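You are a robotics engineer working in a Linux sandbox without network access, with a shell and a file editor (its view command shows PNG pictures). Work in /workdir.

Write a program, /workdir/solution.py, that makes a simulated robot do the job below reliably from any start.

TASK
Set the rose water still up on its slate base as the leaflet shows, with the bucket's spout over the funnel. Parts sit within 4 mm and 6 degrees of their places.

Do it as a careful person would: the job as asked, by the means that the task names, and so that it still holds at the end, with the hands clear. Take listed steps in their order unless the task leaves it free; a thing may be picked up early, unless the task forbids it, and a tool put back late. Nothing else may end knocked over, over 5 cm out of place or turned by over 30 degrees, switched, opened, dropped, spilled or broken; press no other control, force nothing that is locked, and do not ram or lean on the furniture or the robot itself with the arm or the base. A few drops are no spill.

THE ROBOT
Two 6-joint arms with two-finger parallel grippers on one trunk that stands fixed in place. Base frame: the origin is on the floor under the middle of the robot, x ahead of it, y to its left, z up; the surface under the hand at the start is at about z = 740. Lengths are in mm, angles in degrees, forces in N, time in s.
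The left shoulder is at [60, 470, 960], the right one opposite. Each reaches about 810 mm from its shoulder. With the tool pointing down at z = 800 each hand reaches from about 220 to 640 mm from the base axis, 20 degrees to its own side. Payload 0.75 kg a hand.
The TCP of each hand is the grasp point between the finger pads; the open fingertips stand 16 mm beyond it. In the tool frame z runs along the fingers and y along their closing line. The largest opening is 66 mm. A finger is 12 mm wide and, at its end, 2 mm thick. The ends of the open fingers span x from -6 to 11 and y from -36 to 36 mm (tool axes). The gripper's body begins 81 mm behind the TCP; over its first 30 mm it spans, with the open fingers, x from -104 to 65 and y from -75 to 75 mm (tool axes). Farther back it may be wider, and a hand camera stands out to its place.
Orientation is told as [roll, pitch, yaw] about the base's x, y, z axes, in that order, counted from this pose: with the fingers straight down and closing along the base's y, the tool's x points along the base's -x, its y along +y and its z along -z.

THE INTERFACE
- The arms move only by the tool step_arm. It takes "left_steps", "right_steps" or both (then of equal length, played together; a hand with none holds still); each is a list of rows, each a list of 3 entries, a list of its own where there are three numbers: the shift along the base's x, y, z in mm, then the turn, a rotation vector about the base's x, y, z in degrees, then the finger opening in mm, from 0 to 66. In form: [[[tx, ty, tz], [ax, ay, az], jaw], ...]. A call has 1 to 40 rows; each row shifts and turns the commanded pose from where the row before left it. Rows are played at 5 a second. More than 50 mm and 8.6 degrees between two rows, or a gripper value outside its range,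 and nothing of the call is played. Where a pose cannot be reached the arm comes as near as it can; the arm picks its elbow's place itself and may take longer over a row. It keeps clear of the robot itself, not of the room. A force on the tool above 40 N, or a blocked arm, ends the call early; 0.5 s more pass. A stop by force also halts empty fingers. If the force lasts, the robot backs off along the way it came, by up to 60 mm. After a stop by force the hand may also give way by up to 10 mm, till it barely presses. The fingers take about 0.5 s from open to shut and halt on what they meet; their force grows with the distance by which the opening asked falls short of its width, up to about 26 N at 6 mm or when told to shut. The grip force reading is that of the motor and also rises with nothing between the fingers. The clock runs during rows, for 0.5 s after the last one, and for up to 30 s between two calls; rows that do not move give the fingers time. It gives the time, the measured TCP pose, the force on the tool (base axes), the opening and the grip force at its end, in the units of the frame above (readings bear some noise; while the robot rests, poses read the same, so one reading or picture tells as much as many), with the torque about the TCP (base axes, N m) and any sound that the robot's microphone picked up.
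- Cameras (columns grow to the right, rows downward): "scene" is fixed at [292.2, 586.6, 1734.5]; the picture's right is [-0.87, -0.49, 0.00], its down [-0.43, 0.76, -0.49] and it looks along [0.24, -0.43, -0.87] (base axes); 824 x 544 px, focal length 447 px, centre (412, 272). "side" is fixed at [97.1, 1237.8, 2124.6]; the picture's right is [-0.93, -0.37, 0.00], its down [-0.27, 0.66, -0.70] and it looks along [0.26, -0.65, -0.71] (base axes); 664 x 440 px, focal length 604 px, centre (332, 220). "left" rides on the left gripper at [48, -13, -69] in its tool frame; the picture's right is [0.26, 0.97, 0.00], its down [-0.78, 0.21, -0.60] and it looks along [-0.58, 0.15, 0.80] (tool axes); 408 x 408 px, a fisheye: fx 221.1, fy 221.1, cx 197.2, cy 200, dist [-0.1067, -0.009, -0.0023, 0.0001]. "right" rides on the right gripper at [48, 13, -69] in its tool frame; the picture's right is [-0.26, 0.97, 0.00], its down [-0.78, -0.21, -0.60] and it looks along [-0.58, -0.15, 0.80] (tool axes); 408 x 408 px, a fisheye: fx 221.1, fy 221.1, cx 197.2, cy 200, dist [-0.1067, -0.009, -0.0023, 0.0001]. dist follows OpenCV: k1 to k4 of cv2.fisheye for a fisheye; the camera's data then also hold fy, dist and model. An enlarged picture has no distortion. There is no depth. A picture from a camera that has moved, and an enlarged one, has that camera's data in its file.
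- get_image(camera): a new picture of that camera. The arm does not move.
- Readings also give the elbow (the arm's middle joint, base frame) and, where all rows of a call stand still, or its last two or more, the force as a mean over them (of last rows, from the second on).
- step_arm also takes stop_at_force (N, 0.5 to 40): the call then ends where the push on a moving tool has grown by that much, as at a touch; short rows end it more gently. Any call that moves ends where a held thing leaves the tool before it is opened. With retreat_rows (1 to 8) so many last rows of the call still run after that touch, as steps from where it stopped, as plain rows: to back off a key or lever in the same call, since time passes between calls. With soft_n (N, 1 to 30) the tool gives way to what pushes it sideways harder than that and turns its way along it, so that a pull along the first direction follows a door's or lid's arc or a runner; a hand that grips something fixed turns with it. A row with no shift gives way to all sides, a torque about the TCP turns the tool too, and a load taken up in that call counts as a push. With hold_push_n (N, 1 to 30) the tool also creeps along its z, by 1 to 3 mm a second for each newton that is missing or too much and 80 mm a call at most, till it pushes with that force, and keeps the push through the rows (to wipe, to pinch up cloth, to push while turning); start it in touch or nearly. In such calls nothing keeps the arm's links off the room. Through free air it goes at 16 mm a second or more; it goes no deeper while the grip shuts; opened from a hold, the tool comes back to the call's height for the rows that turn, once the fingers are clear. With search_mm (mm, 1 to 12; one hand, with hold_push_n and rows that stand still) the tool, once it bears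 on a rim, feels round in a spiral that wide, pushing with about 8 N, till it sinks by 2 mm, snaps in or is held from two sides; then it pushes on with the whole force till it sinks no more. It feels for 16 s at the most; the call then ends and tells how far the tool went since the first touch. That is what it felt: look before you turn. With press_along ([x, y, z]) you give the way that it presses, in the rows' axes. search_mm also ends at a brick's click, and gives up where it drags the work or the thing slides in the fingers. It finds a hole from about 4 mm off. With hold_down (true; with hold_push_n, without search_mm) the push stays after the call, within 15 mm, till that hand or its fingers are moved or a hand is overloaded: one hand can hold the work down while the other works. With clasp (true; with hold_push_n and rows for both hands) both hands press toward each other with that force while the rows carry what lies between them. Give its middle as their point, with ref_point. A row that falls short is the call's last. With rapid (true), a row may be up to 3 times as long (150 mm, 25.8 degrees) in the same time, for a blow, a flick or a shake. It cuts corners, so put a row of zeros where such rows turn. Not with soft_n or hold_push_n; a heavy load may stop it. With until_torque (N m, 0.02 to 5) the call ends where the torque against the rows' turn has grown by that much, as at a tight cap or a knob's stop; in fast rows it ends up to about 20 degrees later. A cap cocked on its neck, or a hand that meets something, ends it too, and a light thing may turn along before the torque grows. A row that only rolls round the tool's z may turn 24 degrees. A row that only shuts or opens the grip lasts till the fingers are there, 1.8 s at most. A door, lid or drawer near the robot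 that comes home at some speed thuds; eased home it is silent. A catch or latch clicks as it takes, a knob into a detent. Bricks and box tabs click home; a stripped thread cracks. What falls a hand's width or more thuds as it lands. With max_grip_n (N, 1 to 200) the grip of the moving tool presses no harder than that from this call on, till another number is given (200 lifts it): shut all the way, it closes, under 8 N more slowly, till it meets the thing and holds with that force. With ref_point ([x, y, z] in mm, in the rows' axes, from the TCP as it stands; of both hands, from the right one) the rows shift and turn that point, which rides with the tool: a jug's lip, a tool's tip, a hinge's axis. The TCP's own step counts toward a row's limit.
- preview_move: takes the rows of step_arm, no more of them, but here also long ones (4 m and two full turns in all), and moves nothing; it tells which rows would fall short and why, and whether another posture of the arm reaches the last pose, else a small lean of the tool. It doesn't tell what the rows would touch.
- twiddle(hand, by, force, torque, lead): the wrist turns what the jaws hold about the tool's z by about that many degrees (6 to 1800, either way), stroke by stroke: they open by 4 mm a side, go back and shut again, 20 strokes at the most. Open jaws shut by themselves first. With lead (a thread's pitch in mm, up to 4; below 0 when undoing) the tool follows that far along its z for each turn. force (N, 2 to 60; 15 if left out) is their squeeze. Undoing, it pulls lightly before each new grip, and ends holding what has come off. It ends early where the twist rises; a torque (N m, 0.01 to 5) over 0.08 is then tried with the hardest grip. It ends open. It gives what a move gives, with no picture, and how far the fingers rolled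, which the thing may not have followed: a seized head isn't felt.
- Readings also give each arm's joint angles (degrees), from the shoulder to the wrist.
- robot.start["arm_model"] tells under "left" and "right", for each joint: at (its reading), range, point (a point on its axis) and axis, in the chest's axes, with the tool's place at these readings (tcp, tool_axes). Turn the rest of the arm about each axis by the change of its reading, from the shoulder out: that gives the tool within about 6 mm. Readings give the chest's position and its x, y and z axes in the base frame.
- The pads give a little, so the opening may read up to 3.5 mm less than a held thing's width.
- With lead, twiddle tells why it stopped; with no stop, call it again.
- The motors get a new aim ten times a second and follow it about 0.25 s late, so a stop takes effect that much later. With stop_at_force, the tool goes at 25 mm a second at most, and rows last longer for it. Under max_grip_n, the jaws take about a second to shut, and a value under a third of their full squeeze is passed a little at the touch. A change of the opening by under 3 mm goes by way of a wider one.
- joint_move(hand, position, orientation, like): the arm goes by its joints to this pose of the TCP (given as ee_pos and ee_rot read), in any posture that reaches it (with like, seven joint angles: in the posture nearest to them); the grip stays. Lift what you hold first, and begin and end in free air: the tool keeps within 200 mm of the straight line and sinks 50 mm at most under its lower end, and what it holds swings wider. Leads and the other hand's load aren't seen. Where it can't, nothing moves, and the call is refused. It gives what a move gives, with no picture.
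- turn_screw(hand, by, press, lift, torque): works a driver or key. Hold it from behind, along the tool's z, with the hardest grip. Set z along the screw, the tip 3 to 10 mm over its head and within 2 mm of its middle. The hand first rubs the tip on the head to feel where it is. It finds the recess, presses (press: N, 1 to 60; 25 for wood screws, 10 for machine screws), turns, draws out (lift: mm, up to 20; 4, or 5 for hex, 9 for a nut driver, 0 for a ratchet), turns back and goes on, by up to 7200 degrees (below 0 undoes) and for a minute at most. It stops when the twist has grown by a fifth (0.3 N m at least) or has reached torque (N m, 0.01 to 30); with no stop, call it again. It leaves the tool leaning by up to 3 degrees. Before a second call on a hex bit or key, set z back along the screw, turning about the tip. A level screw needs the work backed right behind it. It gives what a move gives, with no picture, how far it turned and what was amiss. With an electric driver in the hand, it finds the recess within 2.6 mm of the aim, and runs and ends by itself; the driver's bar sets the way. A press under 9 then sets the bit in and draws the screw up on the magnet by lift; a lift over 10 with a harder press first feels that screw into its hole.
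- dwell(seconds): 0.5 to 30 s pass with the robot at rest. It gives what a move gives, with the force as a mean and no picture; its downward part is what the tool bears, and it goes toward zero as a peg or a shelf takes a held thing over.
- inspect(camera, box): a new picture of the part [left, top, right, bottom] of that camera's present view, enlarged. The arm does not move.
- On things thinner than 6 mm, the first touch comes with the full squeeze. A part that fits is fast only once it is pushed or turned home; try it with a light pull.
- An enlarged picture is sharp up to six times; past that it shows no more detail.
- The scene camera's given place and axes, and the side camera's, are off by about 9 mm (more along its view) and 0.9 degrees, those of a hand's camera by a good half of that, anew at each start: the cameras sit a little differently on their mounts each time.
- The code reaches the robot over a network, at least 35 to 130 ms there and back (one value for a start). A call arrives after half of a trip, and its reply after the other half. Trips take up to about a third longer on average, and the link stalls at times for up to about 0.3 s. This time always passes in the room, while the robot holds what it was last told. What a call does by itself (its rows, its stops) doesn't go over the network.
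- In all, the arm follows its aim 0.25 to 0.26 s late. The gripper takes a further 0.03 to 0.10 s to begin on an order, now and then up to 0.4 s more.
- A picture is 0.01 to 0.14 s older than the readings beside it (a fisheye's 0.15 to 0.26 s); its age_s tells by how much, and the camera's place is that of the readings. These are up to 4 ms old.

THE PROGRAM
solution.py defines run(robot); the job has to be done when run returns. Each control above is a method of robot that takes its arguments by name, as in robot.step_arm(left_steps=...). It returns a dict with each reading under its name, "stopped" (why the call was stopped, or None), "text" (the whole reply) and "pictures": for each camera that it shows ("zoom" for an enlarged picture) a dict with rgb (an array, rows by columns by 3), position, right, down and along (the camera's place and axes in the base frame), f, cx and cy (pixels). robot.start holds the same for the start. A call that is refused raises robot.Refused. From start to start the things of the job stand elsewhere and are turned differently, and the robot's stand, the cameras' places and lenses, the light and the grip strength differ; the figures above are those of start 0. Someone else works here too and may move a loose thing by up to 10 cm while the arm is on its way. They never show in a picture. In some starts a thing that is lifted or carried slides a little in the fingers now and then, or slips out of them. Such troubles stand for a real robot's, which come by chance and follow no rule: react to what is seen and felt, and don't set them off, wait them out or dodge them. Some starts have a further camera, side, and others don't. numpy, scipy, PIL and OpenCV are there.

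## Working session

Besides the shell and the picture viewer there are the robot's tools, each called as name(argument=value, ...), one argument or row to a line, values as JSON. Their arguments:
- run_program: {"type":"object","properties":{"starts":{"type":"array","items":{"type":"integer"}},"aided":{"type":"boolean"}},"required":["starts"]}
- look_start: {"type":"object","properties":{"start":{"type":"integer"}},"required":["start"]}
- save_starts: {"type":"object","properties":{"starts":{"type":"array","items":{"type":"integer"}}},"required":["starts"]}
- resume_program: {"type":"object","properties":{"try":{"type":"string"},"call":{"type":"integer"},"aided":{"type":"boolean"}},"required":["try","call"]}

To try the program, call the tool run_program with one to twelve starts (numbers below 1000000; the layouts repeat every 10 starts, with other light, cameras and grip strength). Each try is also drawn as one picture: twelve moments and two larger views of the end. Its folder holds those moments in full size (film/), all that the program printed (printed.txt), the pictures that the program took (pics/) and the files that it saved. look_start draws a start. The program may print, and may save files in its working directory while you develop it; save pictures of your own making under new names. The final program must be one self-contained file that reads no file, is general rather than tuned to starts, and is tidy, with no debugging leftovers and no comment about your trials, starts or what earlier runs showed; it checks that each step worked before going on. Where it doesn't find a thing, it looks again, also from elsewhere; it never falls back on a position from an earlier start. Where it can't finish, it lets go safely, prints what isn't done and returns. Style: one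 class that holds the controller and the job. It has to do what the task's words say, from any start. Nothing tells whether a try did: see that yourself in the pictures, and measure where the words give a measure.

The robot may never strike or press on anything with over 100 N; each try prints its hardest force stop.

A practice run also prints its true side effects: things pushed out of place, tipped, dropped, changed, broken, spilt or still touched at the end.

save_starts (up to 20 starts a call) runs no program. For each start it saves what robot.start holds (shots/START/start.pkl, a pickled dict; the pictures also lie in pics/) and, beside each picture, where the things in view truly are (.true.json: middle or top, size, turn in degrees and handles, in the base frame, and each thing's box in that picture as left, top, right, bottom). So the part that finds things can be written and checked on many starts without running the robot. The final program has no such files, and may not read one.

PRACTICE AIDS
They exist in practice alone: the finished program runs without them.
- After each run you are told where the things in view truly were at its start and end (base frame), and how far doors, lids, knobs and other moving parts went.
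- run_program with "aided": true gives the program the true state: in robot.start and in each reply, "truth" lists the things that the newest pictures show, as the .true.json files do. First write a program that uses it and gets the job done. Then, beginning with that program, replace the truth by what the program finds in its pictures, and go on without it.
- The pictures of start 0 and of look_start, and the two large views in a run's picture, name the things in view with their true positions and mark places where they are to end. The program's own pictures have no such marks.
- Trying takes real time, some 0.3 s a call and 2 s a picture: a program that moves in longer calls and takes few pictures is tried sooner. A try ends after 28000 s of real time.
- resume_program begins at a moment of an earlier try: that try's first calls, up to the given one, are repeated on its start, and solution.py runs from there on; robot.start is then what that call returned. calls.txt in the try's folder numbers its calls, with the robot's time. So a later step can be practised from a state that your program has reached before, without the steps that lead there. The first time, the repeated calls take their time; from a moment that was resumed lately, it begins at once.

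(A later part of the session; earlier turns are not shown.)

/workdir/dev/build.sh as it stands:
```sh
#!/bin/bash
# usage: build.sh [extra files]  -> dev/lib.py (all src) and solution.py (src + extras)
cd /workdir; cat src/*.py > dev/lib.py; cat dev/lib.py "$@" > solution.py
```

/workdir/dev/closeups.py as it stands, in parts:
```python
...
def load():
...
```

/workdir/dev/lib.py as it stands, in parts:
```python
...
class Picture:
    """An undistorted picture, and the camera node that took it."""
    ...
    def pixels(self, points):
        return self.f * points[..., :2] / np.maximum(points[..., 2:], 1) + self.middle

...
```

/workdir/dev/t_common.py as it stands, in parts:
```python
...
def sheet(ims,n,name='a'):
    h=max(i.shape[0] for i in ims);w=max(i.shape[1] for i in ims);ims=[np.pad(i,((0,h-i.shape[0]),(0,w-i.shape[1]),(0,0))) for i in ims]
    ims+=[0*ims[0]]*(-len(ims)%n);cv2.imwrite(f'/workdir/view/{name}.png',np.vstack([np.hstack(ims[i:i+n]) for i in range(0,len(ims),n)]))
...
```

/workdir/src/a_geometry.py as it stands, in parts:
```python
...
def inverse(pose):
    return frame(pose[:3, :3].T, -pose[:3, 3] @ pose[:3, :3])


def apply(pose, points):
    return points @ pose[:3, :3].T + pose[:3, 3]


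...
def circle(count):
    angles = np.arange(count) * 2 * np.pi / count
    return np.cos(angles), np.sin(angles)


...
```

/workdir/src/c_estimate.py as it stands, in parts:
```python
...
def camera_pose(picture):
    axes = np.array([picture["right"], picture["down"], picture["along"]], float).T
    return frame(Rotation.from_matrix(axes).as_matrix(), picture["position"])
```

```bash
cd /workdir; cat src/d_vision.py; cat src/e_scene.py
```

```text
# ---------------------------------------------------------------------- vision
# Poses in this section are in the camera's frame; twists are in its axes, about the shape's centre.

BINS = 8


class Picture:
    """An undistorted picture, and the camera node that took it."""

    def __init__(self, data, camera):
        self.camera, self.f, self.middle = camera, data["f"], np.array([data["cx"], data["cy"]])
        self.rgb = np.ascontiguousarray(data["rgb"])
        self.size = np.array(self.rgb.shape[1::-1])
        colours = self.rgb.astype("f4")
        grey = colours.mean(2, keepdims=True)
        self.tones = cv2.GaussianBlur(np.concatenate([grey, 1.7 * (colours - grey)], 2), (0, 0), .6)
        self.made = {}

    def pixels(self, points):
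        return self.f * points[..., :2] / np.maximum(points[..., 2:], 1) + self.middle

    def shows(self, points, margin=3):
        pixels = self.pixels(points)
        return np.all((pixels > margin) & (pixels < self.size - margin), -1) & (points[..., 2] > 20)

    @cached_property
    def edges(self):
        """For each of BINS directions, how clearly each pixel lies on an edge across it, from 0 to 127."""
        smooth = cv2.GaussianBlur(self.tones, (0, 0), .7)
        dx, dy = (cv2.Sobel(smooth, -1, *order, scale=1 / 8) for order in ((1, 0), (0, 1)))
        light = (smooth[..., 0] + 12) ** -2
        xx, xy, yy = (np.einsum("ijk,ijk->ij", a, b) * light for a, b in ((dx, dx), (dx, dy), (dy, dy)))
        power = xx + yy
        gain = 127 / .4 / (power + max(.015 ** 2, 9 * float(np.median(power[::4, ::4]))))
        return [(np.maximum((xx - yy) * cos + 2 * xy * sin - .6 * power, 0) * gain).astype("u1")
                for cos, sin in np.transpose(circle(BINS)).tolist()]

    def erase(self, mask):
        """Leaves the edges under the mask out of all later searches."""
        self.edges, self.made = [edge * ~mask for edge in self.edges], {}

    def edge_maps(self, blur):
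        """For each direction, stacked, how near an edge across it is, less what is usual around."""
        if blur not in self.made:
            maps = []
            for edge in self.edges:
                near = cv2.GaussianBlur(cv2.dilate(edge, np.ones((blur + 1, blur + 1))), (0, 0), .7 * blur)
                usual = cv2.blur(near, (8 * blur + 9,) * 2)
                maps.append(np.pad(cv2.addWeighted(near, 1, usual, -.7, 0, dtype=cv2.CV_8S), 1))
            self.made[blur] = np.vstack(maps)
        return self.made[blur]

    def agreement(self, x, y, normals, blur):
        """For each column of pixel places, how well edges with these normals, one to a row, are met there."""
        (height, width), maps = self.rgb.shape[:2], self.edge_maps(blur)
        bins = (np.round(np.arctan2(normals[:, 1], normals[:, 0]) / np.pi * BINS) % BINS).astype("i4")
        index = (np.clip(y, -1, height) + 1).astype("i4") * (width + 2) + (np.clip(x, -1, width) + 1).astype("i4")
        return maps.take(index + bins[:, None] * (height + 2) * (width + 2)).sum(0, "i4") / (127 * len(x))

    def busy(self, points, radius):
        """Whether there are edges enough around each point for a thing of this radius."""
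        reach = radius * self.f / np.median(points[:, 2])
        total = cv2.boxFilter((np.max(self.edges, 0) > 50).astype("f4"), -1, (int(2 * reach) + 1,) * 2, normalize=False)
        x, y = np.clip(self.pixels(points), 0, self.size - 1).astype(int).T
        return total[y, x] > 8 * reach

    def crossings(self, pixels, normals, reach):
        """Along each normal, the offsets at which an edge crosses it squarely, and how clear each is."""
        offsets = np.arange(-np.ceil(reach) - 1, np.ceil(reach) + 1.1, .5)
        line, along = pixels[:, None] + offsets[:, None] * normals[:, None] - .5, normals[:, None, ::-1] * [1, -1]
        strips = [cv2.remap(self.tones, (line + side * along).astype("f4"), None, cv2.INTER_LINEAR,
                            borderMode=cv2.BORDER_REPLICATE) for side in (-1.5, 0, 1.5)]
        mean = sum(strips) / 3
        slope, skewed = norm(mean[:, 2:] - mean[:, :-2]), norm(strips[2] - strips[0])[:, 2:-2] / 3
        before, here, after = slope[:, :-2], slope[:, 1:-1], slope[:, 2:]
        between = np.clip(.25 * (after - before) / (2 * here - after - before + 1e-6), -.3, .3)
        contrast = here / (mean[:, 2:-2, 0] + 12)
        clear = (here >= after) & (here > before)
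        clear = clear * contrast ** 2 / (contrast ** 2 + .035 ** 2) * np.exp(-.5 * (skewed / (.35 * here + .3)) ** 2)
        best = np.argsort(-clear, 1)[:, :6]
        return np.take_along_axis(offsets[2:-2] + between, best, 1), np.take_along_axis(clear, best, 1)

    def colour_miss(self, shape, pose, hidden):
        """How far the hues at the shape's place are from its own."""
        eye, misses = inverse(pose)[:3, 3], [0.0]
        for colour, points, normals in shape.patches:
            points = points[np.sum(unit(eye - points) * normals, 1) > .25]
            points = apply(pose, points[~shape.hides(points, eye, -.3)])
            points = points[self.shows(points) & ~hidden(points)]
            if len(points) >= 8:
                seen = self.rgb[tuple(self.pixels(points).astype(int).T[::-1])] + 2.0
                self.hue = np.median(seen / seen.sum(1, keepdims=True), 0)
                misses.append(norm(self.hue - colour))
        return max(misses)


class Outline:
    """The edges that a shape at some pose draws in a picture."""

    def __init__(self, picture, shape, pose, hidden, count):
        index, outer = shape.contour(inverse(pose)[:3, 3], count)
        points, pieces = apply(pose, shape.point[index]), shape.piece[index] @ pose[:3, :3].T
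        keep = picture.shows(points) & ~hidden(points) if hidden else np.ones(len(points), bool)
        self.share, self.centre = keep.mean() if len(keep) else 0, apply(pose, shape.centre)
        self.points, self.outer, self.pixels = points[keep], outer[keep], picture.pixels(points[keep])
        self.normals = unit(picture.pixels(self.points + .1 * pieces[keep]) - self.pixels)[:, ::-1] * [1, -1]
        self.scale = picture.f / self.points[:, 2]

    def motion(self, directions):
        """Pixels that each edge moves along its direction for each unit of a twist."""
        depth = -np.sum(directions * self.points[:, :2], 1) / self.points[:, 2]
        pull = np.c_[directions, depth] * self.scale[:, None]
        return np.c_[pull, cross(self.points - self.centre, pull)]


class Fit:
    """A shape's pose as one picture shows it, with how sure and how good that is."""

    def __init__(self, picture, shape, guess, covariance, hidden, pose):
        self.quality = self.share = 0.0
        pivot, stiffness = apply(guess, shape.centre), np.linalg.inv(covariance)
        for widths in ((2.5, 2.5, 2, 2, 1.5, 1.5), (1.5, 1.5, 1.2, 1, 1, 1), (1, .8, .7, .7, .7, .7)):
            outline = Outline(picture, shape, pose, hidden, 170)
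            if len(outline.points) < 12:
                return
            offsets, clear = picture.crossings(outline.pixels, outline.normals, 3 * widths[0] + 4)
            rows, twist = outline.motion(outline.normals), np.zeros(6)
            gone = lever(apply(pose, shape.centre) - pivot) @ twist_between(guess, pose, pivot)
            trust = np.where(outline.outer, 1, .6) / (.3 ** 2 + (.15 * outline.scale) ** 2)
            trust *= 40 * np.sqrt(outline.share) / len(trust)
            for width in widths:
                width = np.hypot(width, .15 * outline.scale)[:, None]
                misses = offsets - (rows @ twist)[:, None]
                chances = clear * np.exp(-.5 * (misses / width) ** 2)
                met = chances.sum(1)
                weighted = rows.T * trust * met / (met + .15)
                self.information = weighted @ rows
                self.pull = weighted @ (np.sum(chances * misses, 1) / (met + 1e-9))
                step = np.linalg.solve(self.information + stiffness, self.pull - stiffness @ (gone + twist))
                twist, self.pull = twist + step, self.pull - self.information @ step
            pose = nudge(pose, twist, outline.centre)
        misses = (offsets - (rows @ twist)[:, None]) / (1.2 * width)
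        found = [np.max(clear * np.exp(-.5 * (misses - aside) ** 2), 1).mean() for aside in (0, -5, -3.5, 3.5, 5)]
        self.quality = (found[0] - np.mean(found[1:])) / (1 - np.mean(found[1:]))
        self.pose, self.share, self.outline = pose, outline.share, outline


def fit_near(picture, shape, guess, covariance, hidden, tries=2):
    """The best fit of the shape among the poses that the covariance allows around the guess."""
    outline = Outline(picture, shape, guess, hidden, 60)
    poses, chance = [guess], np.random.default_rng(0)
    if len(outline.points) >= 12:
        root = np.linalg.cholesky(covariance)
        across, down = ((outline.motion(0 * outline.normals + axis) @ root).astype("f4") for axis in np.eye(2))
        sway = np.sqrt(np.mean(np.sum(across ** 2 + down ** 2, 1)) / 2)
        if sway > 1.5:
            blur = 2 if sway < 25 else 4
            x, y = outline.pixels.T[..., None].astype("f4")
            sideways = (outline.motion(outline.normals) @ root).astype("f4")
            values, axes = np.linalg.eigh(sideways.T @ sideways / len(x))
            draws = 1.2 * chance.standard_normal((int(np.clip(12 * sway ** 2, 400, 6000)), 6), "f4")
            for stride in (4, 3, 2, 1.5, 1, 0):
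                scores = picture.agreement(x + across @ draws.T, y + down @ draws.T, outline.normals, blur)
                draws, best = draws[np.argsort(.004 * np.sum(draws ** 2, 1) - scores)[:500]], []
                while len(draws) and len(best) < 12:
                    best.append(draws[0])
                    draws = draws[((draws - draws[0]) @ axes) ** 2 @ values > blur ** 2]
                jitter = axes * np.minimum(.3 * stride * blur / np.sqrt(np.abs(values) + 1e-9), .2 * stride)
                draws = np.vstack([best, np.repeat(best, 50, 0)
                                   + chance.standard_normal((50 * len(best), 6), "f4") @ jitter.T]).astype("f4")
            poses = [nudge(guess, root @ draw, outline.centre) for draw in best[:tries]] + poses * int(sway < 4)
    return max((Fit(picture, shape, guess, covariance, hidden, pose) for pose in poses), key=lambda fit: fit.quality)


def scan(picture, shape, rests, places):
    """Slides the shape over the places (x, y, z) in each rest pose; gives each place's best score and pose."""
    eye, view = picture.camera.pose[:3, 3], inverse(picture.camera.pose)
    scores, best = np.full(len(places), -1.0), np.zeros(len(places), int)
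    sights = unit(places - eye)[:, :2]
    cells = np.floor((sights - sights.min(0)) / .3) @ [1, 100]
    blur = 2 if shape.radius < 100 else 4
    for cell in np.unique(cells):
        group = np.flatnonzero(cells == cell)
        middle = places[group].mean(0)
        steps = (places[group] - middle) @ view[:3, :3].T
        steps = np.c_[steps[:, :2] * picture.f + steps[:, 2:] * picture.middle, steps[:, 2]].T.astype("f4", "C")
        for number, rest in enumerate(rests):
            outline = Outline(picture, shape, view @ shift(middle) @ rest, None, 30)
            points = (np.c_[outline.pixels, np.ones(len(outline.pixels))] * outline.points[:, 2:]).T.astype("f4")
            for first in range(0, len(group), 2000):
                x, y, z = steps[:, None, first:first + 2000] + points[..., None]
                score, some = picture.agreement(x / z, y / z, outline.normals, blur), group[first:first + 2000]
                better = score > scores[some]
                scores[some[better]], best[some[better]] = score[better], number
    return scores, best


# ----------------------------------------------------------------------- scene

AREA = ((230, 860), (-740, 740))
GOOD_FIT, GOOD_FIND, GOOD_HUE = .33, .5, .1


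class Scene:
    """All that is believed about cameras, arms and things, and how pictures change it."""

    def __init__(self, start):
        self.belief, self.lenses = Filter(), start["pictures"]
        self.arms = [Arm(self.belief, name, start) for name in ("left", "right")]
        self.fixed = [name for name in ("scene", "side") if name in self.lenses]
        self.cameras = {name: Node(self.belief, None, camera_pose(self.lenses[name]), spread((7, 7, 12), .8))
                        for name in self.fixed}
        self.cameras.update({arm.name: arm.camera for arm in self.arms})
        self.things = {kind.name: Thing(self.belief, kind) for kind in list_kinds()}
        self.parts = [thing for thing in self.things.values() if thing.kind.on]

    def known(self, but=()):
        return [thing for thing in self.things.values() if thing.known and thing not in but]

    def screen(self, eye, but=(), behind=None, tool=None):
        """A test for which points are hidden from an eye, which may ride `behind` the fingers of an arm."""
        bodies = [(thing.shape, inverse(thing.pose), -.3 if thing.parent is None else .3) for thing in self.known(but)]
        if behind:
            bodies.append((finger_shape(round(behind.opening)), inverse(behind.tool.pose if tool is None else tool), 1))
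        covers = [arm.balls(arm.joints[None], round(arm.opening)) for arm in self.arms if arm is not behind]
        centres, radii = np.concatenate([c[0] for c, _ in covers]) - eye, np.concatenate([r for _, r in covers])

        def hidden(points):
            rays, far = unit(points - eye), norm(points - eye)
            along = rays @ centres.T
            found = np.any((np.sum(centres ** 2, 1) - along ** 2 < radii ** 2) & (along > 0) & (along < far[:, None]), 1)
            for shape, into, margin in bodies:
                middle = shape.centre - apply(into, eye)
                if np.any(norm(cross(rays @ into[:3, :3].T, middle)) < shape.radius):
                    found[~found] = shape.hides(apply(into, points[~found]), apply(into, eye), margin)
            return found
        return hidden

    def screen_of(self, picture, thing):
        """The same for a picture, with points in its camera's frame."""
        pose = picture.camera.pose
        hidden = self.screen(pose[:3, 3], [thing], next((a for a in self.arms if a.camera is picture.camera), None))
        return lambda points: hidden(apply(pose, points))

    def relative(self, node, shape, camera):
        """A node's pose in a camera's frame, and how the filter's errors move it there."""
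        view, pivot = inverse(camera.pose), apply(node.pose, shape.centre)
        return view @ node.pose, both(view[:3, :3]) @ (node.jacobian(pivot) - camera.jacobian(pivot))

    def measurement(self, node, shape, camera, fit, floor):
        """The fit as the filter takes it in; `floor` is what it cannot know, however clear the edges."""
        values, axes = np.linalg.eigh(fit.information + 1e-6 * np.eye(6))
        root = np.sqrt(values)[:, None] * axes.T

        def measure():
            pose, jacobian = self.relative(node, shape, camera)
            twist = twist_between(pose, fit.pose, apply(pose, shape.centre))
            return root @ jacobian, root @ twist + axes.T @ fit.pull / np.sqrt(values), np.eye(6) + root @ floor @ root.T
        return measure

    def take_in(self, thing, camera, fit):
        """Corrects the beliefs by a fit. One that they cannot explain means that the thing has moved."""
        kind, centre = thing.kind, apply(fit.pose, thing.shape.centre)
        floor = spread(kind.rough, np.clip(kind.rough / kind.shape.radius / DEG, .08, 1))
        floor[:3, :3] += np.outer(centre, centre) * (kind.rough / kind.shape.radius) ** 2
        if not kind.fold:
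            floor[3:, 3:] += 100 * np.outer(fit.pose[:3, 2], fit.pose[:3, 2])
        measure = self.measurement(thing, thing.shape, camera, fit, floor)
        surprise = self.belief.surprise(*measure())
        if surprise > 28:
            thing.loosen(spread(6, 5) if kind.on else spread((10, 10, .1), (.02, .02, 3)))
        self.belief.update(measure)
        return surprise

    def track(self, picture, thing, slack=2.0):
        """Looks for a thing about where it is believed: True if seen, False if not, None if out of sight."""
        guess, jacobian = self.relative(thing, thing.shape, picture.camera)
        if picture.shows(apply(guess, thing.kind.skin)).mean() < .25:
            return None
        hidden = self.screen_of(picture, thing)
        leeway = 1.5 * jacobian @ self.belief.covariance @ jacobian.T + spread(slack, min(slack, 8, 100 * slack / thing.shape.radius))
        fit = fit_near(picture, thing.shape, guess, leeway, hidden)
        self.last = fit
        if fit.share < .25:
            return None
        if fit.quality < GOOD_FIT + .2 * max(0, .6 - fit.share) or picture.colour_miss(thing.shape, fit.pose, hidden) > 1.3 * GOOD_HUE:
            return False if fit.share > .6 else None
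        fit.surprise = self.take_in(thing, picture.camera, fit)
        return True

    def find_fingers(self, picture, arm):
        """Learns from the edges of its own fingers where a hand's camera sits."""
        shape = finger_shape(round(arm.opening))
        guess, jacobian = self.relative(arm.tool, shape, arm.camera)
        back = inverse(guess)
        fit = fit_near(picture, shape, guess, jacobian @ self.belief.covariance @ jacobian.T + spread(.3, .1),
                       lambda points: apply(back, points)[:, 2] < -22, 4)
        self.last = fit
        if fit.quality > GOOD_FIT:
            self.belief.update(self.measurement(arm.tool, shape, arm.camera, fit, spread(.5, .5)))
        return fit.quality > GOOD_FIT

    def explain(self, picture):
        """Takes the edges of all that is known out of the picture, so that searches see only the rest."""
        mask, view = np.zeros(picture.rgb.shape[:2], "u1"), inverse(picture.camera.pose)
        for thing in self.known():
            pose, jacobian = self.relative(thing, thing.shape, picture.camera)
            if not picture.shows(apply(pose, thing.kind.skin)).any():
                continue
            fit = Fit(picture, thing.shape, pose, spread(3, 1), lambda points: points[:, 2] < 0, pose)
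            pose = fit.pose if fit.quality > GOOD_FIT else pose
            for solid in thing.shape.solids:
                corners = picture.pixels(apply(pose, solid.grid.reshape(-1, 3)))
                hull = cv2.convexHull(np.clip(corners, -9e3, 9e3).astype("i4"))
                cv2.polylines(mask, [hull], True, 1, 5)
                if solid.colour is None or thing.kind.on or thing.name == "leaflet" or isinstance(solid, Lathe):
                    if not isinstance(solid, Tube):
                        cv2.fillConvexPoly(mask, hull, 1)
        picture.erase(mask > 0)

    def candidates(self, picture, thing, level, near):
        """Fits of a thing at rest anywhere in the picture, or `near` a point, with what each is worth."""
        kind, view = thing.kind, inverse(picture.camera.pose)
        step, height = (3, TABLE + BOARD / 2) if kind.on else (9, TABLE)
        places = np.stack(np.meshgrid(*(np.arange(*span, step) for span in AREA), [height]), -1).reshape(-1, 3)
        if near is not None:
            places = places[norm(places - near) < 250]
        rests = kind.rests(level)
        middles = apply(view, places + EZ * np.mean([apply(rest, kind.core.centre)[2] for rest in rests or [np.eye(4)]]))
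        keep = picture.shows(middles)
        if kind.on and keep.any():
            keep[keep] = picture.busy(middles[keep], kind.core.radius)
        if not keep.any() or not rests:
            return
        places = places[keep]
        scores, best = scan(picture, kind.core, rests, places)
        hidden, top = self.screen_of(picture, thing), scores.max()
        leeway = spread((3, 3, 5), 8) if kind.on else spread((8, 8, .2), (.05, .05, 3))
        doubt = picture.camera.jacobian(places.mean(0))[2:5]
        leeway[2:5, 2:5] += doubt @ self.belief.covariance @ doubt.T
        leeway = both(view[:3, :3]) @ leeway @ both(view[:3, :3]).T
        for _ in range(3):
            peak = np.argmax(scores)
            if scores[peak] < max(.16, .7 * top):
                return
            self.peak = scores[peak]
            scores[norm(places - places[peak]) < .4 * kind.core.radius] = -1
            rest, detail = shift(places[peak]) @ rests[best[peak]], 0
            if hidden(apply(view @ rest, kind.skin[::4])).mean() > .6:
                continue
            fit = fit_near(picture, kind.core, view @ rest, leeway, hidden, 1)
            if kind.core is not kind.shape and fit.quality > GOOD_FIT:
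                detail, spin = best_spin(picture, kind, fit.pose)
                rest, fit = rest @ spin, fit_near(picture, kind.shape, fit.pose @ spin, leeway / 4, hidden, 1)
            if fit.quality > GOOD_FIT and fit.share > .5:
                fit.peak = self.peak
                fit.miss = miss = picture.colour_miss(kind.shape, fit.pose, hidden)
                if miss < GOOD_HUE:
                    worth = (fit.quality - .2 - miss + detail) * np.sqrt(fit.share * min(kind.shape.radius, 50))
                    yield worth, thing, picture, rest, fit

    def discover(self, pictures, things, level, near=None, bar=GOOD_FIND):
        """Searches the pictures for things; the clearest finds come first and keep others off their place."""
        for picture in pictures:
            self.explain(picture)
        found = [one for picture in pictures for thing in things for one in self.candidates(picture, thing, level, near)]
        for _, thing, picture, rest, fit in sorted(found, key=lambda one: -one[0]):
            pose = picture.camera.pose @ fit.pose
            if thing.known or fit.quality < bar or self.clashes(thing, pose):
                continue
            if any(norm(pose[:3, 3] - place) < 12 for place in thing.refuted):
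                continue
            again = Fit(picture, thing.shape, fit.pose, spread(1, 1), self.screen_of(picture, thing), fit.pose)
            if again.quality < bar or again.share < .4:
                continue
            if thing.kind.on:
                lowest = apply(pose, thing.kind.skin)[:, 2].min()
                thing.put(shift(EZ * (TABLE + BOARD / 2 - lowest)) @ pose, spread((40, 40, 6), 15))
            else:
                thing.put(rest, spread((60, 60, .2), (.04, .04, 20)))
            thing.fit = fit
            self.take_in(thing, picture.camera, fit)

    def clashes(self, thing, pose):
        """Whether the thing at this pose would stand in another one."""
        points = apply(pose, thing.kind.skin)
        for other in self.known([thing]):
            if thing.kind.on and other.kind.on:
                mine = np.mean(other.shape.distance(apply(inverse(other.pose), points)) < 3)
                theirs = np.mean(thing.shape.distance(apply(inverse(pose) @ other.pose, other.kind.skin)) < 3)
                if max(mine, theirs) > .3:
                    return True
            elif not thing.kind.on and not other.kind.on and norm(other.centre - apply(pose, thing.shape.centre)) < 160:
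                return True
        return False


def best_spin(picture, kind, pose):
    """The turn about its own axis at which a thing's edges beyond its core are best met, and how well."""
    spins, scores = frames(about("Z", np.arange(0, 360 / kind.fold, 6 if kind.round else 180)[:, None] * DEG)), []
    for spin in spins:
        outline = Outline(picture, kind.shape, pose @ spin, None, 100)
        off = kind.core.distance(apply(inverse(pose @ spin), outline.points)) > 1
        x, y = outline.pixels[off].T[..., None]
        scores.append(off.mean() * picture.agreement(x, y, outline.normals[off], 2)[0] if off.any() else 0)
    return max(scores), spins[np.argmax(scores)]
```

```bash
cd /workdir; cat dev/t_common.py dev/t_disc.py; cat dev/exp5.py; ls dev runs shots
```

```text
from lib import *
import pickle,time,sys,json,glob,kin
np.set_printoptions(precision=2,suppress=True,linewidth=170)
KINDS={k.name:k for k in list_kinds()}
def key(n):
    if 'board' in n:return n.replace(' parts','')
    for k in('slate','stand','pot','burner','wick holder','sieve','column','basket','dome','bottle','funnel','pillar','bucket','coil','pipe'):
        if k in n:return k
def truths(s):return {key(t['name']):t for f in glob.glob(f'/workdir/shots/{s%10}/pics/*.true.json') for t in json.load(open(f))['things']}
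def draw(pic,outlines,up=1):
    im=cv2.resize(pic.rgb[:,:,::-1].copy(),None,fx=up,fy=up,interpolation=cv2.INTER_CUBIC)
    for o,c in outlines:
        for a,b in (o.pixels*up).astype(int):
            if 0<=a<im.shape[1] and 0<=b<im.shape[0]:im[b,a]=c
    return im
def sheet(ims,n,name='a'):
    h=max(i.shape[0] for i in ims);w=max(i.shape[1] for i in ims);ims=[np.pad(i,((0,h-i.shape[0]),(0,w-i.shape[1]),(0,0))) for i in ims]
    ims+=[0*ims[0]]*(-len(ims)%n);cv2.imwrite(f'/workdir/view/{name}.png',np.vstack([np.hstack(ims[i:i+n]) for i in range(0,len(ims),n)]))
nothing=lambda p:np.zeros(len(p),bool)
from t_common import *
def report(sc,s):
    tr=truths(s);out=[];sl=sc.things['slate'];off=np.median([t.centre-tr[n]['centre'] for n,t in sc.things.items() if t.known and n in tr],0)
    for n,t in sc.things.items():
        if not t.known:out.append(n+':MISSING');continue
        if n not in tr:out.append('%s %s %.0f'%(n,t.centre.astype(int),np.degrees(np.arctan2(t.pose[1,0],t.pose[0,0]))));continue
        P=apply(t.pose,t.shape.point);c=(P.min(0)+P.max(0))/2 if tr[n]['tilt']>2 else t.centre
        e=c-tr[n]['centre']-off;tilt=np.degrees(np.arccos(t.pose[2,2]))
        yaw=(np.degrees(np.arctan2(t.pose[1,0],t.pose[0,0]))-tr[n]['yaw'])%(360/max(t.kind.fold,1));yaw=min(yaw,360/max(t.kind.fold,1)-yaw)
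        if norm(e)>9 or abs(tilt-tr[n]['tilt'])>5 or(t.kind.fold in(1,2) and tilt<20 and yaw>5):out.append('%s:%s t%.0f/%.0f y%.0f q%.2f'%(n,e.astype(int),tilt,tr[n]['tilt'],yaw,t.fit.quality))
    return out
if __name__=='__main__':
  for s in map(int,sys.argv[1:]):
    L=pickle.load(open(f'../runs/007_start{s}/log.pkl','rb'));t0=time.time();sc=Scene(L[0]['rep'])
    A=[l for l in L if l['kind']=='pic' and l['tag']=='tile' and l['cam'] in sc.fixed]
    for a in sc.arms:a.read(A[0]['rep'])
    P=[Picture(l['pic'],sc.cameras[l['cam']]) for l in A];ts=[]
    for cam in sc.fixed:
        Q=[p for p in P if p.camera is sc.cameras[cam]]
        for p in Q:
            for t in sc.known():sc.track(p,t)
        for level in(0,1):
            sc.discover(Q,[t for t in sc.things.values() if not t.known and(level==0 or t.kind.on)],level);ts.append('%.0fs/%d'%(time.time()-t0,len(sc.known())))
    print(s,ts,report(sc,s),flush=True)

import pickle,os
def run(robot):
    st=int(os.getcwd().split('start')[-1]);rng=np.random.default_rng(st);belief=Filter()
    a=Arm(belief,'left' if st%2 else 'right',robot.start);s=a.side;log=[]
    def tool(p,az,tilt,roll):return frame(about('ZY',[az*DEG,-tilt*DEG])@DOWN@turn(EZ*roll*DEG),p)
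    M=tool([350,s*400,1050],0,10,0);a.aim=a.solve(M[None])[0]
    a.read(robot.joint_move(hand=a.name,position=M[:3,3].tolist(),orientation=Rotation.from_matrix(M[:3,:3]@DOWN).as_euler('xyz',degrees=True).tolist(),like=np.insert(a.aim/DEG*[-s,1,1,-s,1,-s],2,0).tolist()))
    def play(aims,tag,goal):
        P=links(np.array([a.aim]+list(aims)))[2];rows=[]
        for A,B in zip(P,P[1:]):
            t=twist_between(A,B,A[:3,3]);rows.append([t[:3].tolist(),(t[3:]/DEG).tolist(),66])
        for i in range(0,len(rows),40):r=robot.step_arm(**{a.name+'_steps':rows[i:i+40]})
        old=a.joints;a.read(r);a.aim=aims[-1];log.append(dict(tag=tag,old=old,q=a.joints,aim=a.aim,goal=goal,heading=a.heading.copy(),err=twist_between(goal,a.pose,goal[:3,3])))
    def ramp(q0,q1,n):return [q0+(q1-q0)*k/n for k in range(1,n+1)]
    def reach(M,tag,n=2,hold=2):
        d=a.solve(M[None])[0]-a.joints;back=(d*a.heading<0);big=np.abs(d)*norm(a.turns(M[:3,3])[:3].T)+np.abs(d)*40>.5
        a.heading=np.where(back&big,-a.heading,a.heading);aim=a.aim+np.where(back,big*(d+2*PLAY*a.heading),d)
        play(ramp(a.aim,aim,n)+[aim]*hold,tag,M)
    for i in range(12):
        while True:
            p=np.array([rng.uniform(400,700),s*rng.uniform(-120,250),rng.uniform(960,1020)])
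            M=tool(p,np.degrees(np.arctan2(p[1]-s*470,p[0]-60))+rng.uniform(-25,25),rng.uniform(0,60),rng.uniform(-30,30))
            up=lambda h:shift((0,0,h))@M
            if in_range(a.solve(np.array([up(50),up(-50)]))).all():break
        q=a.solve(up(40)[None])[0];a.heading=np.sign(q-a.joints);aim=q+a.sag(q)+PLAY*a.heading
        play(ramp(a.aim,aim,int(np.abs(aim-a.aim).max()/(2.5*DEG))+2)+[aim],'big',up(40))
        if i%2:
            for h in(25,15,8,4,4,4,-4,-12,-25,-45):reach(up(h),f'A{h}',1 if st%4<2 else 3,1 if st%4<2 else 3)
        else:
            for h in(22,6):reach(up(h),f'B{h}')
            for k in range(4):
                aim=a.aim+a.solve(up(6)[None])[0]-a.joints;off=aim-a.heading*(2*PLAY+.6*DEG)
                play([off]*3+ramp(off,aim,2)+[aim]*2,f'I{k}',up(6))
            for h in(-4,-12,-45):reach(up(h),f'B{h}')
    pickle.dump(log,open('log.pkl','wb'))
dev:
armfit.py
armfit2.py
boards.py
build.sh
bundle.py
cam_004_start0.pkl
cam_004_start10.pkl
cam_005_start20.pkl
camb_004_start0.pkl
camb_004_start10.pkl
camb_005_start20.pkl
camfit.py
closeups.py
exp1.py
exp2.py
exp3.py
exp4.py
exp5.py
f_bucket.py
f_finger.py
f_finger2.py
f_mount.py
f_pipe.py
f_slate.py
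f_slate2.py
fitprof.py
fitshape.py
fp2.py
geo0.py
grip_view.py
kin.py
lag.py
lag2.py
lag3.py
leaf.py
lib.py
models0.py
prof0.py
t_common.py
t_disc.py
t_fit.py
t_prof.py
tri.py
v1.py

runs:
002_start0
003_start0
004_start0
004_start10
005_start0
005_start1
005_start10
005_start2
005_start20
005_start7
006_start10
006_start3
006_start6
006_start9
007_start10
007_start11
007_start12
007_start13
007_start14
007_start15
007_start16
007_start17
007_start18
007_start19
007_start22
007_start27
008_start22
008_start27
009_start21
009_start22

shots:
0
1
10
11
12
13
14
15
16
17
18
19
2
3
4
5
6
7
8
9
```

View /workdir/start0/pics/000_scene.png

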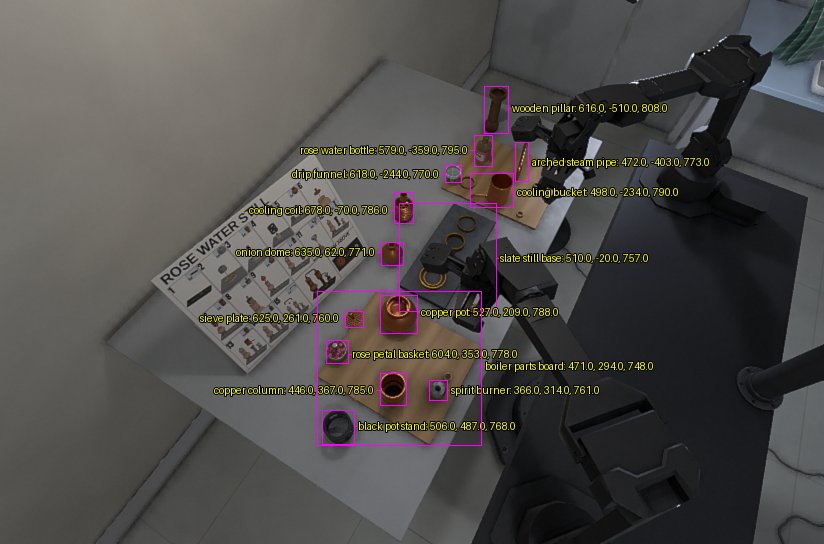

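```bash
cd /workdir/dev; export OMP_NUM_THREADS=1 OPENBLAS_NUM_THREADS=1; ./build.sh; (timeout 550 python t_disc.py 10 11 12 13 14 > /tmp/a.txt 2>&1 &) ; timeout 550 python t_disc.py 15 16 17 18 19 > /tmp/b.txt 2>&1; sleep 5; cat /tmp/a.txt /tmp/b.txt
```

```text
10 ['34s/11', '54s/11', '67s/15', '78s/15'] ['cooler board [ 495 -333  752] -90', 'leaflet:MISSING', 'wick holder:MISSING', 'pot:MISSING']
11 ['24s/9', '46s/11', '55s/15', '61s/16'] ['boiler board [499 233 748] -89', 'leaflet [393 626 870] 0', 'burner:[0 7 6] t1/0 y65 q0.56', 'wick holder:MISSING', 'sieve:[-4  0 -3] t105/0 y71 q0.58', 'coil:MISSING']
12 ['19s/12', '32s/14', '39s/16', '41s/16'] ['cooler board [ 445 -326  752] -90', 'leaflet:MISSING', 'basket:[ -3  -8 -20] t160/18 y135 q0.81', 'dome:MISSING']
13 ['17s/9', '34s/11', '44s/17', '45s/17'] ['boiler board:[ -21 -642    0] t0/0 y3 q0.76', 'cooler board:MISSING', 'leaflet [801 213 870] -94', 'sieve:[2 3 9] t1/0 y57 q0.70', 'funnel:[160 199  -1] t17/0 y72 q0.52', 'bucket:[ 3 -8  0] t3/3 y1 q0.68']
14 ['18s/10', '42s/12', '47s/15', '52s/15'] ['boiler board [493 247 748] -90', 'leaflet:MISSING', 'stand:MISSING', 'column:MISSING']
15 ['33s/14', '52s/15', '61s/15', '73s/15'] ['boiler board [444 198 748] -89', 'leaflet [764 183 870] -97', 'wick holder:MISSING', 'stand:MISSING', 'pillar:[ -2 -38 -30] t82/0 y134 q0.60', 'bucket:MISSING']
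16 ['29s/14', '39s/15', '46s/16', '49s/16'] ['boiler board [438 302 748] -90', 'leaflet:MISSING', 'stand:[-13   1  -3] t19/0 y1 q0.52', 'basket:MISSING', 'funnel:[ -3 -11   8] t64/63 y174 q0.59']
17 ['16s/6', '45s/6', '61s/16', '65s/16'] ['boiler board [488 281 748] -94', 'leaflet:MISSING', 'stand:MISSING', 'pipe:[ 4 13  9] t3/4 y1 q0.74']
18 ['19s/13', '30s/14', '36s/16', '40s/16'] ['boiler board [487 460 748] -87', 'leaflet [817 453 870] 83', 'stand:MISSING', 'basket:MISSING']
19 ['21s/13', '31s/13', '40s/14', '45s/14'] ['boiler board:[  -2 -630    0] t0/0 y0 q0.71', 'cooler board:MISSING', 'leaflet:MISSING', 'stand:MISSING', 'sieve:MISSING', 'bottle:[ 2 -3  0] t8/0 y101 q0.67']
```

```bash
cd /workdir/dev; export OMP_NUM_THREADS=1 OPENBLAS_NUM_THREADS=1; cat kin.py | head -60; cat ../runs/009_start21/calls.txt | head -5; ls ../runs/009_start21 ../runs/009_start21/pics | head -20; python - <<'E'
import pickle,numpy as np
L=pickle.load(open('../runs/007_start10/log.pkl','rb'))
print([(l['kind'],l.get('tag'),l.get('cam')) for l in L][:40])
for l in L[1:]:
    if l['kind']!='pic':print({k:(v if k not in('pictures',) else list(v)) for k,v in l['rep'].items()});break
for l in L:
    if l['kind']=='pic' and l['cam']=='left':print({k:v for k,v in l['pic'].items() if k!='rgb'});break
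p=L[0]['rep']['pictures'];print({k:v for k,v in p['left'].items() if k!='rgb'})
s=pickle.load(open('../shots/0/start.pkl','rb'))['pictures']['scene']
for u,v in((600,140),(472,540),(700,165)):
  r=np.array(s['right'])*(u-s['cx'])/s['f']+np.array(s['down'])*(v-s['cy'])/s['f']+s['along']
  for z in(740,833):print(z,np.array(s['position'])+r*(z-s['position'][2])/r[2])
E
```

```text
import numpy as np, pickle, time
from scipy.spatial.transform import Rotation as Rot
D=np.pi/180
def Rx(a): c,s=np.cos(a),np.sin(a); return np.array([[1,0,0],[0,c,-s],[0,s,c]])
def Ry(a): c,s=np.cos(a),np.sin(a); return np.array([[c,0,s],[0,1,0],[-s,0,c]])
def Rz(a): c,s=np.cos(a),np.sin(a); return np.array([[c,-s,0],[s,c,0],[0,0,1]])
def T(R=np.eye(3),p=(0,0,0)):
    M=np.eye(4);M[:3,:3]=R;M[:3,3]=p;return M
DOWN=np.diag([-1.,1,-1])
SG={'left':-1,'right':1}
def fk(h,q):
    s=SG[h];q=np.asarray(q)*D
    M=T(Rz(s*q[0])@Ry(q[1]),(60,-s*470,960))@T(Ry(q[2]),(60,0,300))@T(Rz(s*q[3])@Ry(q[4])@Rz(s*q[5]),(0,0,300))@T(p=(0,0,199.7))
    return M
L1=np.hypot(60,300);A1=np.arctan2(60,300)
def ik(h,M,near):
    s=SG[h];w=M[:3,3]-199.7*M[:3,2]-[60,-s*470,960]
    az=np.arctan2(w[1],w[0]);r=np.hypot(w[0],w[1]);d=np.hypot(r,w[2])
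    c=(d*d-L1*L1-300**2)/(2*L1*300)
    if abs(c)>1: return None
    b=np.arccos(c);a=np.arctan2(r,w[2])-np.arctan2(300*np.sin(b),L1+300*np.cos(b))
    q1=a-A1;q2=b+A1
    W=(Rz(az)@Ry(q1+q2)).T@M[:3,:3]
    best=None
    for f in(1,):
        p=f*np.arccos(np.clip(W[2,2],-1,1));u=np.arctan2(f*W[1,2],f*W[0,2]);v=np.arctan2(f*W[2,1],-f*W[2,0])
        q=np.array([s*az,q1,q2,s*u,p,s*v])/D
        e=np.abs(q-near).sum()
        if best is None or e<best[0]:best=(e,q)
    return best[1]
def pose_of(r,h): return T(Rot.from_euler('xyz',r[h+'_ee_rot'],degrees=True).as_matrix()@DOWN,r[h+'_ee_pos'])
def q_of(r,h): return np.array(r[h+'_joint angles'])[[0,1,3,4,5,6]]
def tool(p,az=0,tilt=0,roll=0): return T(Rz(az*D)@Ry(-tilt*D)@DOWN@Rz(roll*D),p)
class Dev:
    def __init__(s,robot):
        s.r=robot;s.last=robot.start;s.cmd={h:pose_of(robot.start,h) for h in SG};s.jaw={h:66 for h in SG};s.log=[];s.t0=time.time()
        s.log.append(dict(kind='start',rep=robot.start,cmd={h:s.cmd[h].copy() for h in SG}))
    def rows(s,h,poses):
        out=[]
        for M in poses:
            C=s.cmd[h];out.append([(M[:3,3]-C[:3,3]).tolist(),(Rot.from_matrix(M[:3,:3]@C[:3,:3].T).as_rotvec()/D).tolist(),s.jaw[h]]);s.cmd[h]=M
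        return out
    def play(s,h,poses,tag='',**k):
        for i in range(0,len(poses),40):
            t=time.time();s.last=s.r.step_arm(**{h+'_steps':s.rows(h,poses[i:i+40])},**k)
            s.log.append(dict(kind='move',tag=tag,hand=h,n=len(poses[i:i+40]),rep=s.last,cmd={h:s.cmd[h].copy() for h in SG},wall=time.time()-t))
            if s.last['stopped']: print('STOP',s.last['stopped'])
        return s.last
    def line(s,h,M,step=30,deg=7,hold=1,**k):
        C=s.cmd[h];w=Rot.from_matrix(M[:3,:3]@C[:3,:3].T).as_rotvec();d=M[:3,3]-C[:3,3]
        n=max(1,int(np.ceil(max(np.linalg.norm(d)/step,np.linalg.norm(w)/D/deg))))
        return s.play(h,[T(Rot.from_rotvec(w*i/n).as_matrix()@C[:3,:3],C[:3,3]+d*i/n) for i in range(1,n+1)]+[M]*hold,**k)
    def joint(s,h,M,hold=1,**k):
        q0=ik(h,s.cmd[h],q_of(s.last,h));q1=ik(h,M,q0)
        if q1 is None: print('unreachable',M[:3,3]);return None
        n=1
        while True:
            P=[fk(h,q0+(q1-q0)*i/n) for i in range(n+1)]
            if all(np.linalg.norm(a[:3,3]-b[:3,3])<35 and Rot.from_matrix(a[:3,:3]@b[:3,:3].T).magnitude()<7.5*D for a,b in zip(P,P[1:])) and np.abs(q1-q0).max()/n<10:break
            n+=1
1 1.6 s joint_move
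2 7.5 s step_arm
3 8.9 s step_arm
4 10.3 s step_arm
5 12.3 s step_arm
../runs/009_start21:
calls.txt
film
film.png
log.pkl
pics
printed.txt
solution.py

../runs/009_start21/pics:
000_left.json
000_left.png
000_right.json
000_right.png
000_scene.json
000_scene.png
000_side.json
000_side.png
[('start', None, None), ('move', 'anchor', None), ('move', 'anchor', None), ('pic', 'tile', 'scene'), ('pic', 'tile', 'scene'), ('pic', 'tile', 'scene'), ('pic', 'tile', 'scene'), ('pic', 'tile', 'side'), ('pic', 'tile', 'side'), ('pic', 'tile', 'side'), ('pic', 'tile', 'side'), ('move', '', None), ('pic', 'tile', 'left'), ('pic', 'tile', 'left'), ('pic', 'part', 'left'), ('pic', 'part', 'left'), ('pic', 'part', 'left'), ('move', '', None), ('pic', 'jaw', 'left'), ('move', '', None), ('pic', 'jaw', 'left'), ('move', '', None), ('pic', 'tile', 'left'), ('pic', 'tile', 'left'), ('pic', 'part', 'left'), ('pic', 'part', 'left'), ('pic', 'part', 'left'), ('pic', 'part', 'left'), ('move', '', None), ('pic', 'tile', 'left'), ('pic', 'tile', 'left'), ('pic', 'part', 'left'), ('move', '', None), ('move', '', None), ('pic', 'tile', 'right'), ('pic', 'tile', 'right'), ('pic', 'part', 'right'), ('move', '', None), ('pic', 'jaw', 'right'), ('move', '', None)]
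{'stopped': None, 'text': 't: 1.8\nleft_ee_pos: [331.2, 468.6, 1075.9]\nleft_ee_rot: [0.0, -9.1, 0.0]\nleft_ft_force: [2.0, -0.7, 1.1]\nleft_ft_torque: [-0.01, -0.03, 0.08]\nleft_grip_width: 66.1\nleft_gripper_force: 0.0\nleft_joint angles: [0.4, -22.5, 0.0, 110.0, 0.0, 83.5, 0.3]\nleft_elbow: [1.3, 470.3, 1258.9]\nright_ee_pos: [340.6, -88.6, 1001.0]\nright_ee_rot: [-0.9, 0.7, 0.2]\nright_ft_force: [0.7, 1.4, 1.2]\nright_ft_torque: [0.0, 0.08, 0.01]\nright_grip_width: 66.0\nright_gripper_force: 0.2\nright_joint angles: [53.6, 24.3, 0.0, 67.3, 0.1, 89.5, 53.4]\nright_elbow: [166.0, -325.5, 1210.1]\nchest position: [0.0, -0.1, 960.0]\nchest axes: [[1.0, 0.0001, 0.0], [-0.0001, 1.0, 0.0], [0.0, 0.0, 1.0]]', 't': 1.8, 'left_ee_pos': [331.2, 468.6, 1075.9], 'left_ee_rot': [0.0, -9.1, 0.0], 'left_ft_force': [2.0, -0.7, 1.1], 'left_ft_torque': [-0.01, -0.03, 0.08], 'left_grip_width': 66.1, 'left_gripper_force': 0.0, 'left_joint angles': [0.4, -22.5, 0.0, 110.0, 0.0, 83.5, 0.3], 'left_elbow': [1.3, 470.3, 1258.9], 'right_ee_pos': [340.6, -88.6, 1001.0], 'right_ee_rot': [-0.9, 0.7, 0.2], 'right_ft_force': [0.7, 1.4, 1.2], 'right_ft_torque': [0.0, 0.08, 0.01], 'right_grip_width': 66.0, 'right_gripper_force': 0.2, 'right_joint angles': [53.6, 24.3, 0.0, 67.3, 0.1, 89.5, 53.4], 'right_elbow': [166.0, -325.5, 1210.1], 'chest position': [0.0, -0.1, 960.0], 'chest axes': [[1.0, 0.0001, 0.0], [-0.0001, 1.0, 0.0], [0.0, 0.0, 1.0]], 'pictures': []}
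{'position': array([ 282. ,  127.7, 1134.3]), 'right': array([ 0.1047,  0.9928, -0.0584]), 'down': array([ 0.6059, -0.0172,  0.7953]), 'along': array([ 0.7886, -0.1187, -0.6034]), 'f': 95.1, 'cx': 203.8, 'cy': 203.8, 'age_s': 0.208}
{'position': array([ 280.1,  120.9, 1061.4]), 'right': array([-0.2539,  0.967 ,  0.0219]), 'down': array([0.7845, 0.1927, 0.5894]), 'along': array([ 0.5658,  0.1668, -0.8075]), 'f': 221.1, 'cx': 197.2, 'cy': 200.0, 'fy': 221.1, 'dist': array([-1.067e-01, -9.000e-03, -2.300e-03,  1.000e-04]), 'model': 'fisheye', 'age_s': 0.219}
740 [ 297.62347561 -587.5292843   740.        ]
833 [ 297.11630293 -477.73137234  833.        ]
740 [178.69121777 554.33655146 740.        ]
833 [189.30591536 557.3536462  833.        ]
740 [   9.02726409 -634.92611473  740.        ]
833 [  35.50797242 -520.69591998  833.        ]
```

```bash
cd /workdir/dev; export OMP_NUM_THREADS=1; python - <<'E'
from t_common import *
ims=[]
for s,c in((0,'scene'),(0,'side'),(3,'scene'),(4,'scene')):
    d=pickle.load(open(f'../shots/{s}/start.pkl','rb'))['pictures'][c];P=Picture(d,None);V=inverse(camera_pose(d));im=d['rgb'][:,:,::-1].copy()
    for x,z,col in((200,833,(0,0,255)),(260,740,(0,255,0)),(200,740,(255,0,0))):
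        for u,v in P.pixels(apply(V,np.array([[x,y,z] for y in range(-700,701,35)],float))).astype(int):cv2.circle(im,(u,v),1,col,-1)
    ims.append(cv2.convertScaleAbs(im,alpha=1.5))
sheet(ims,2)
E
```

```text
(no output)
```

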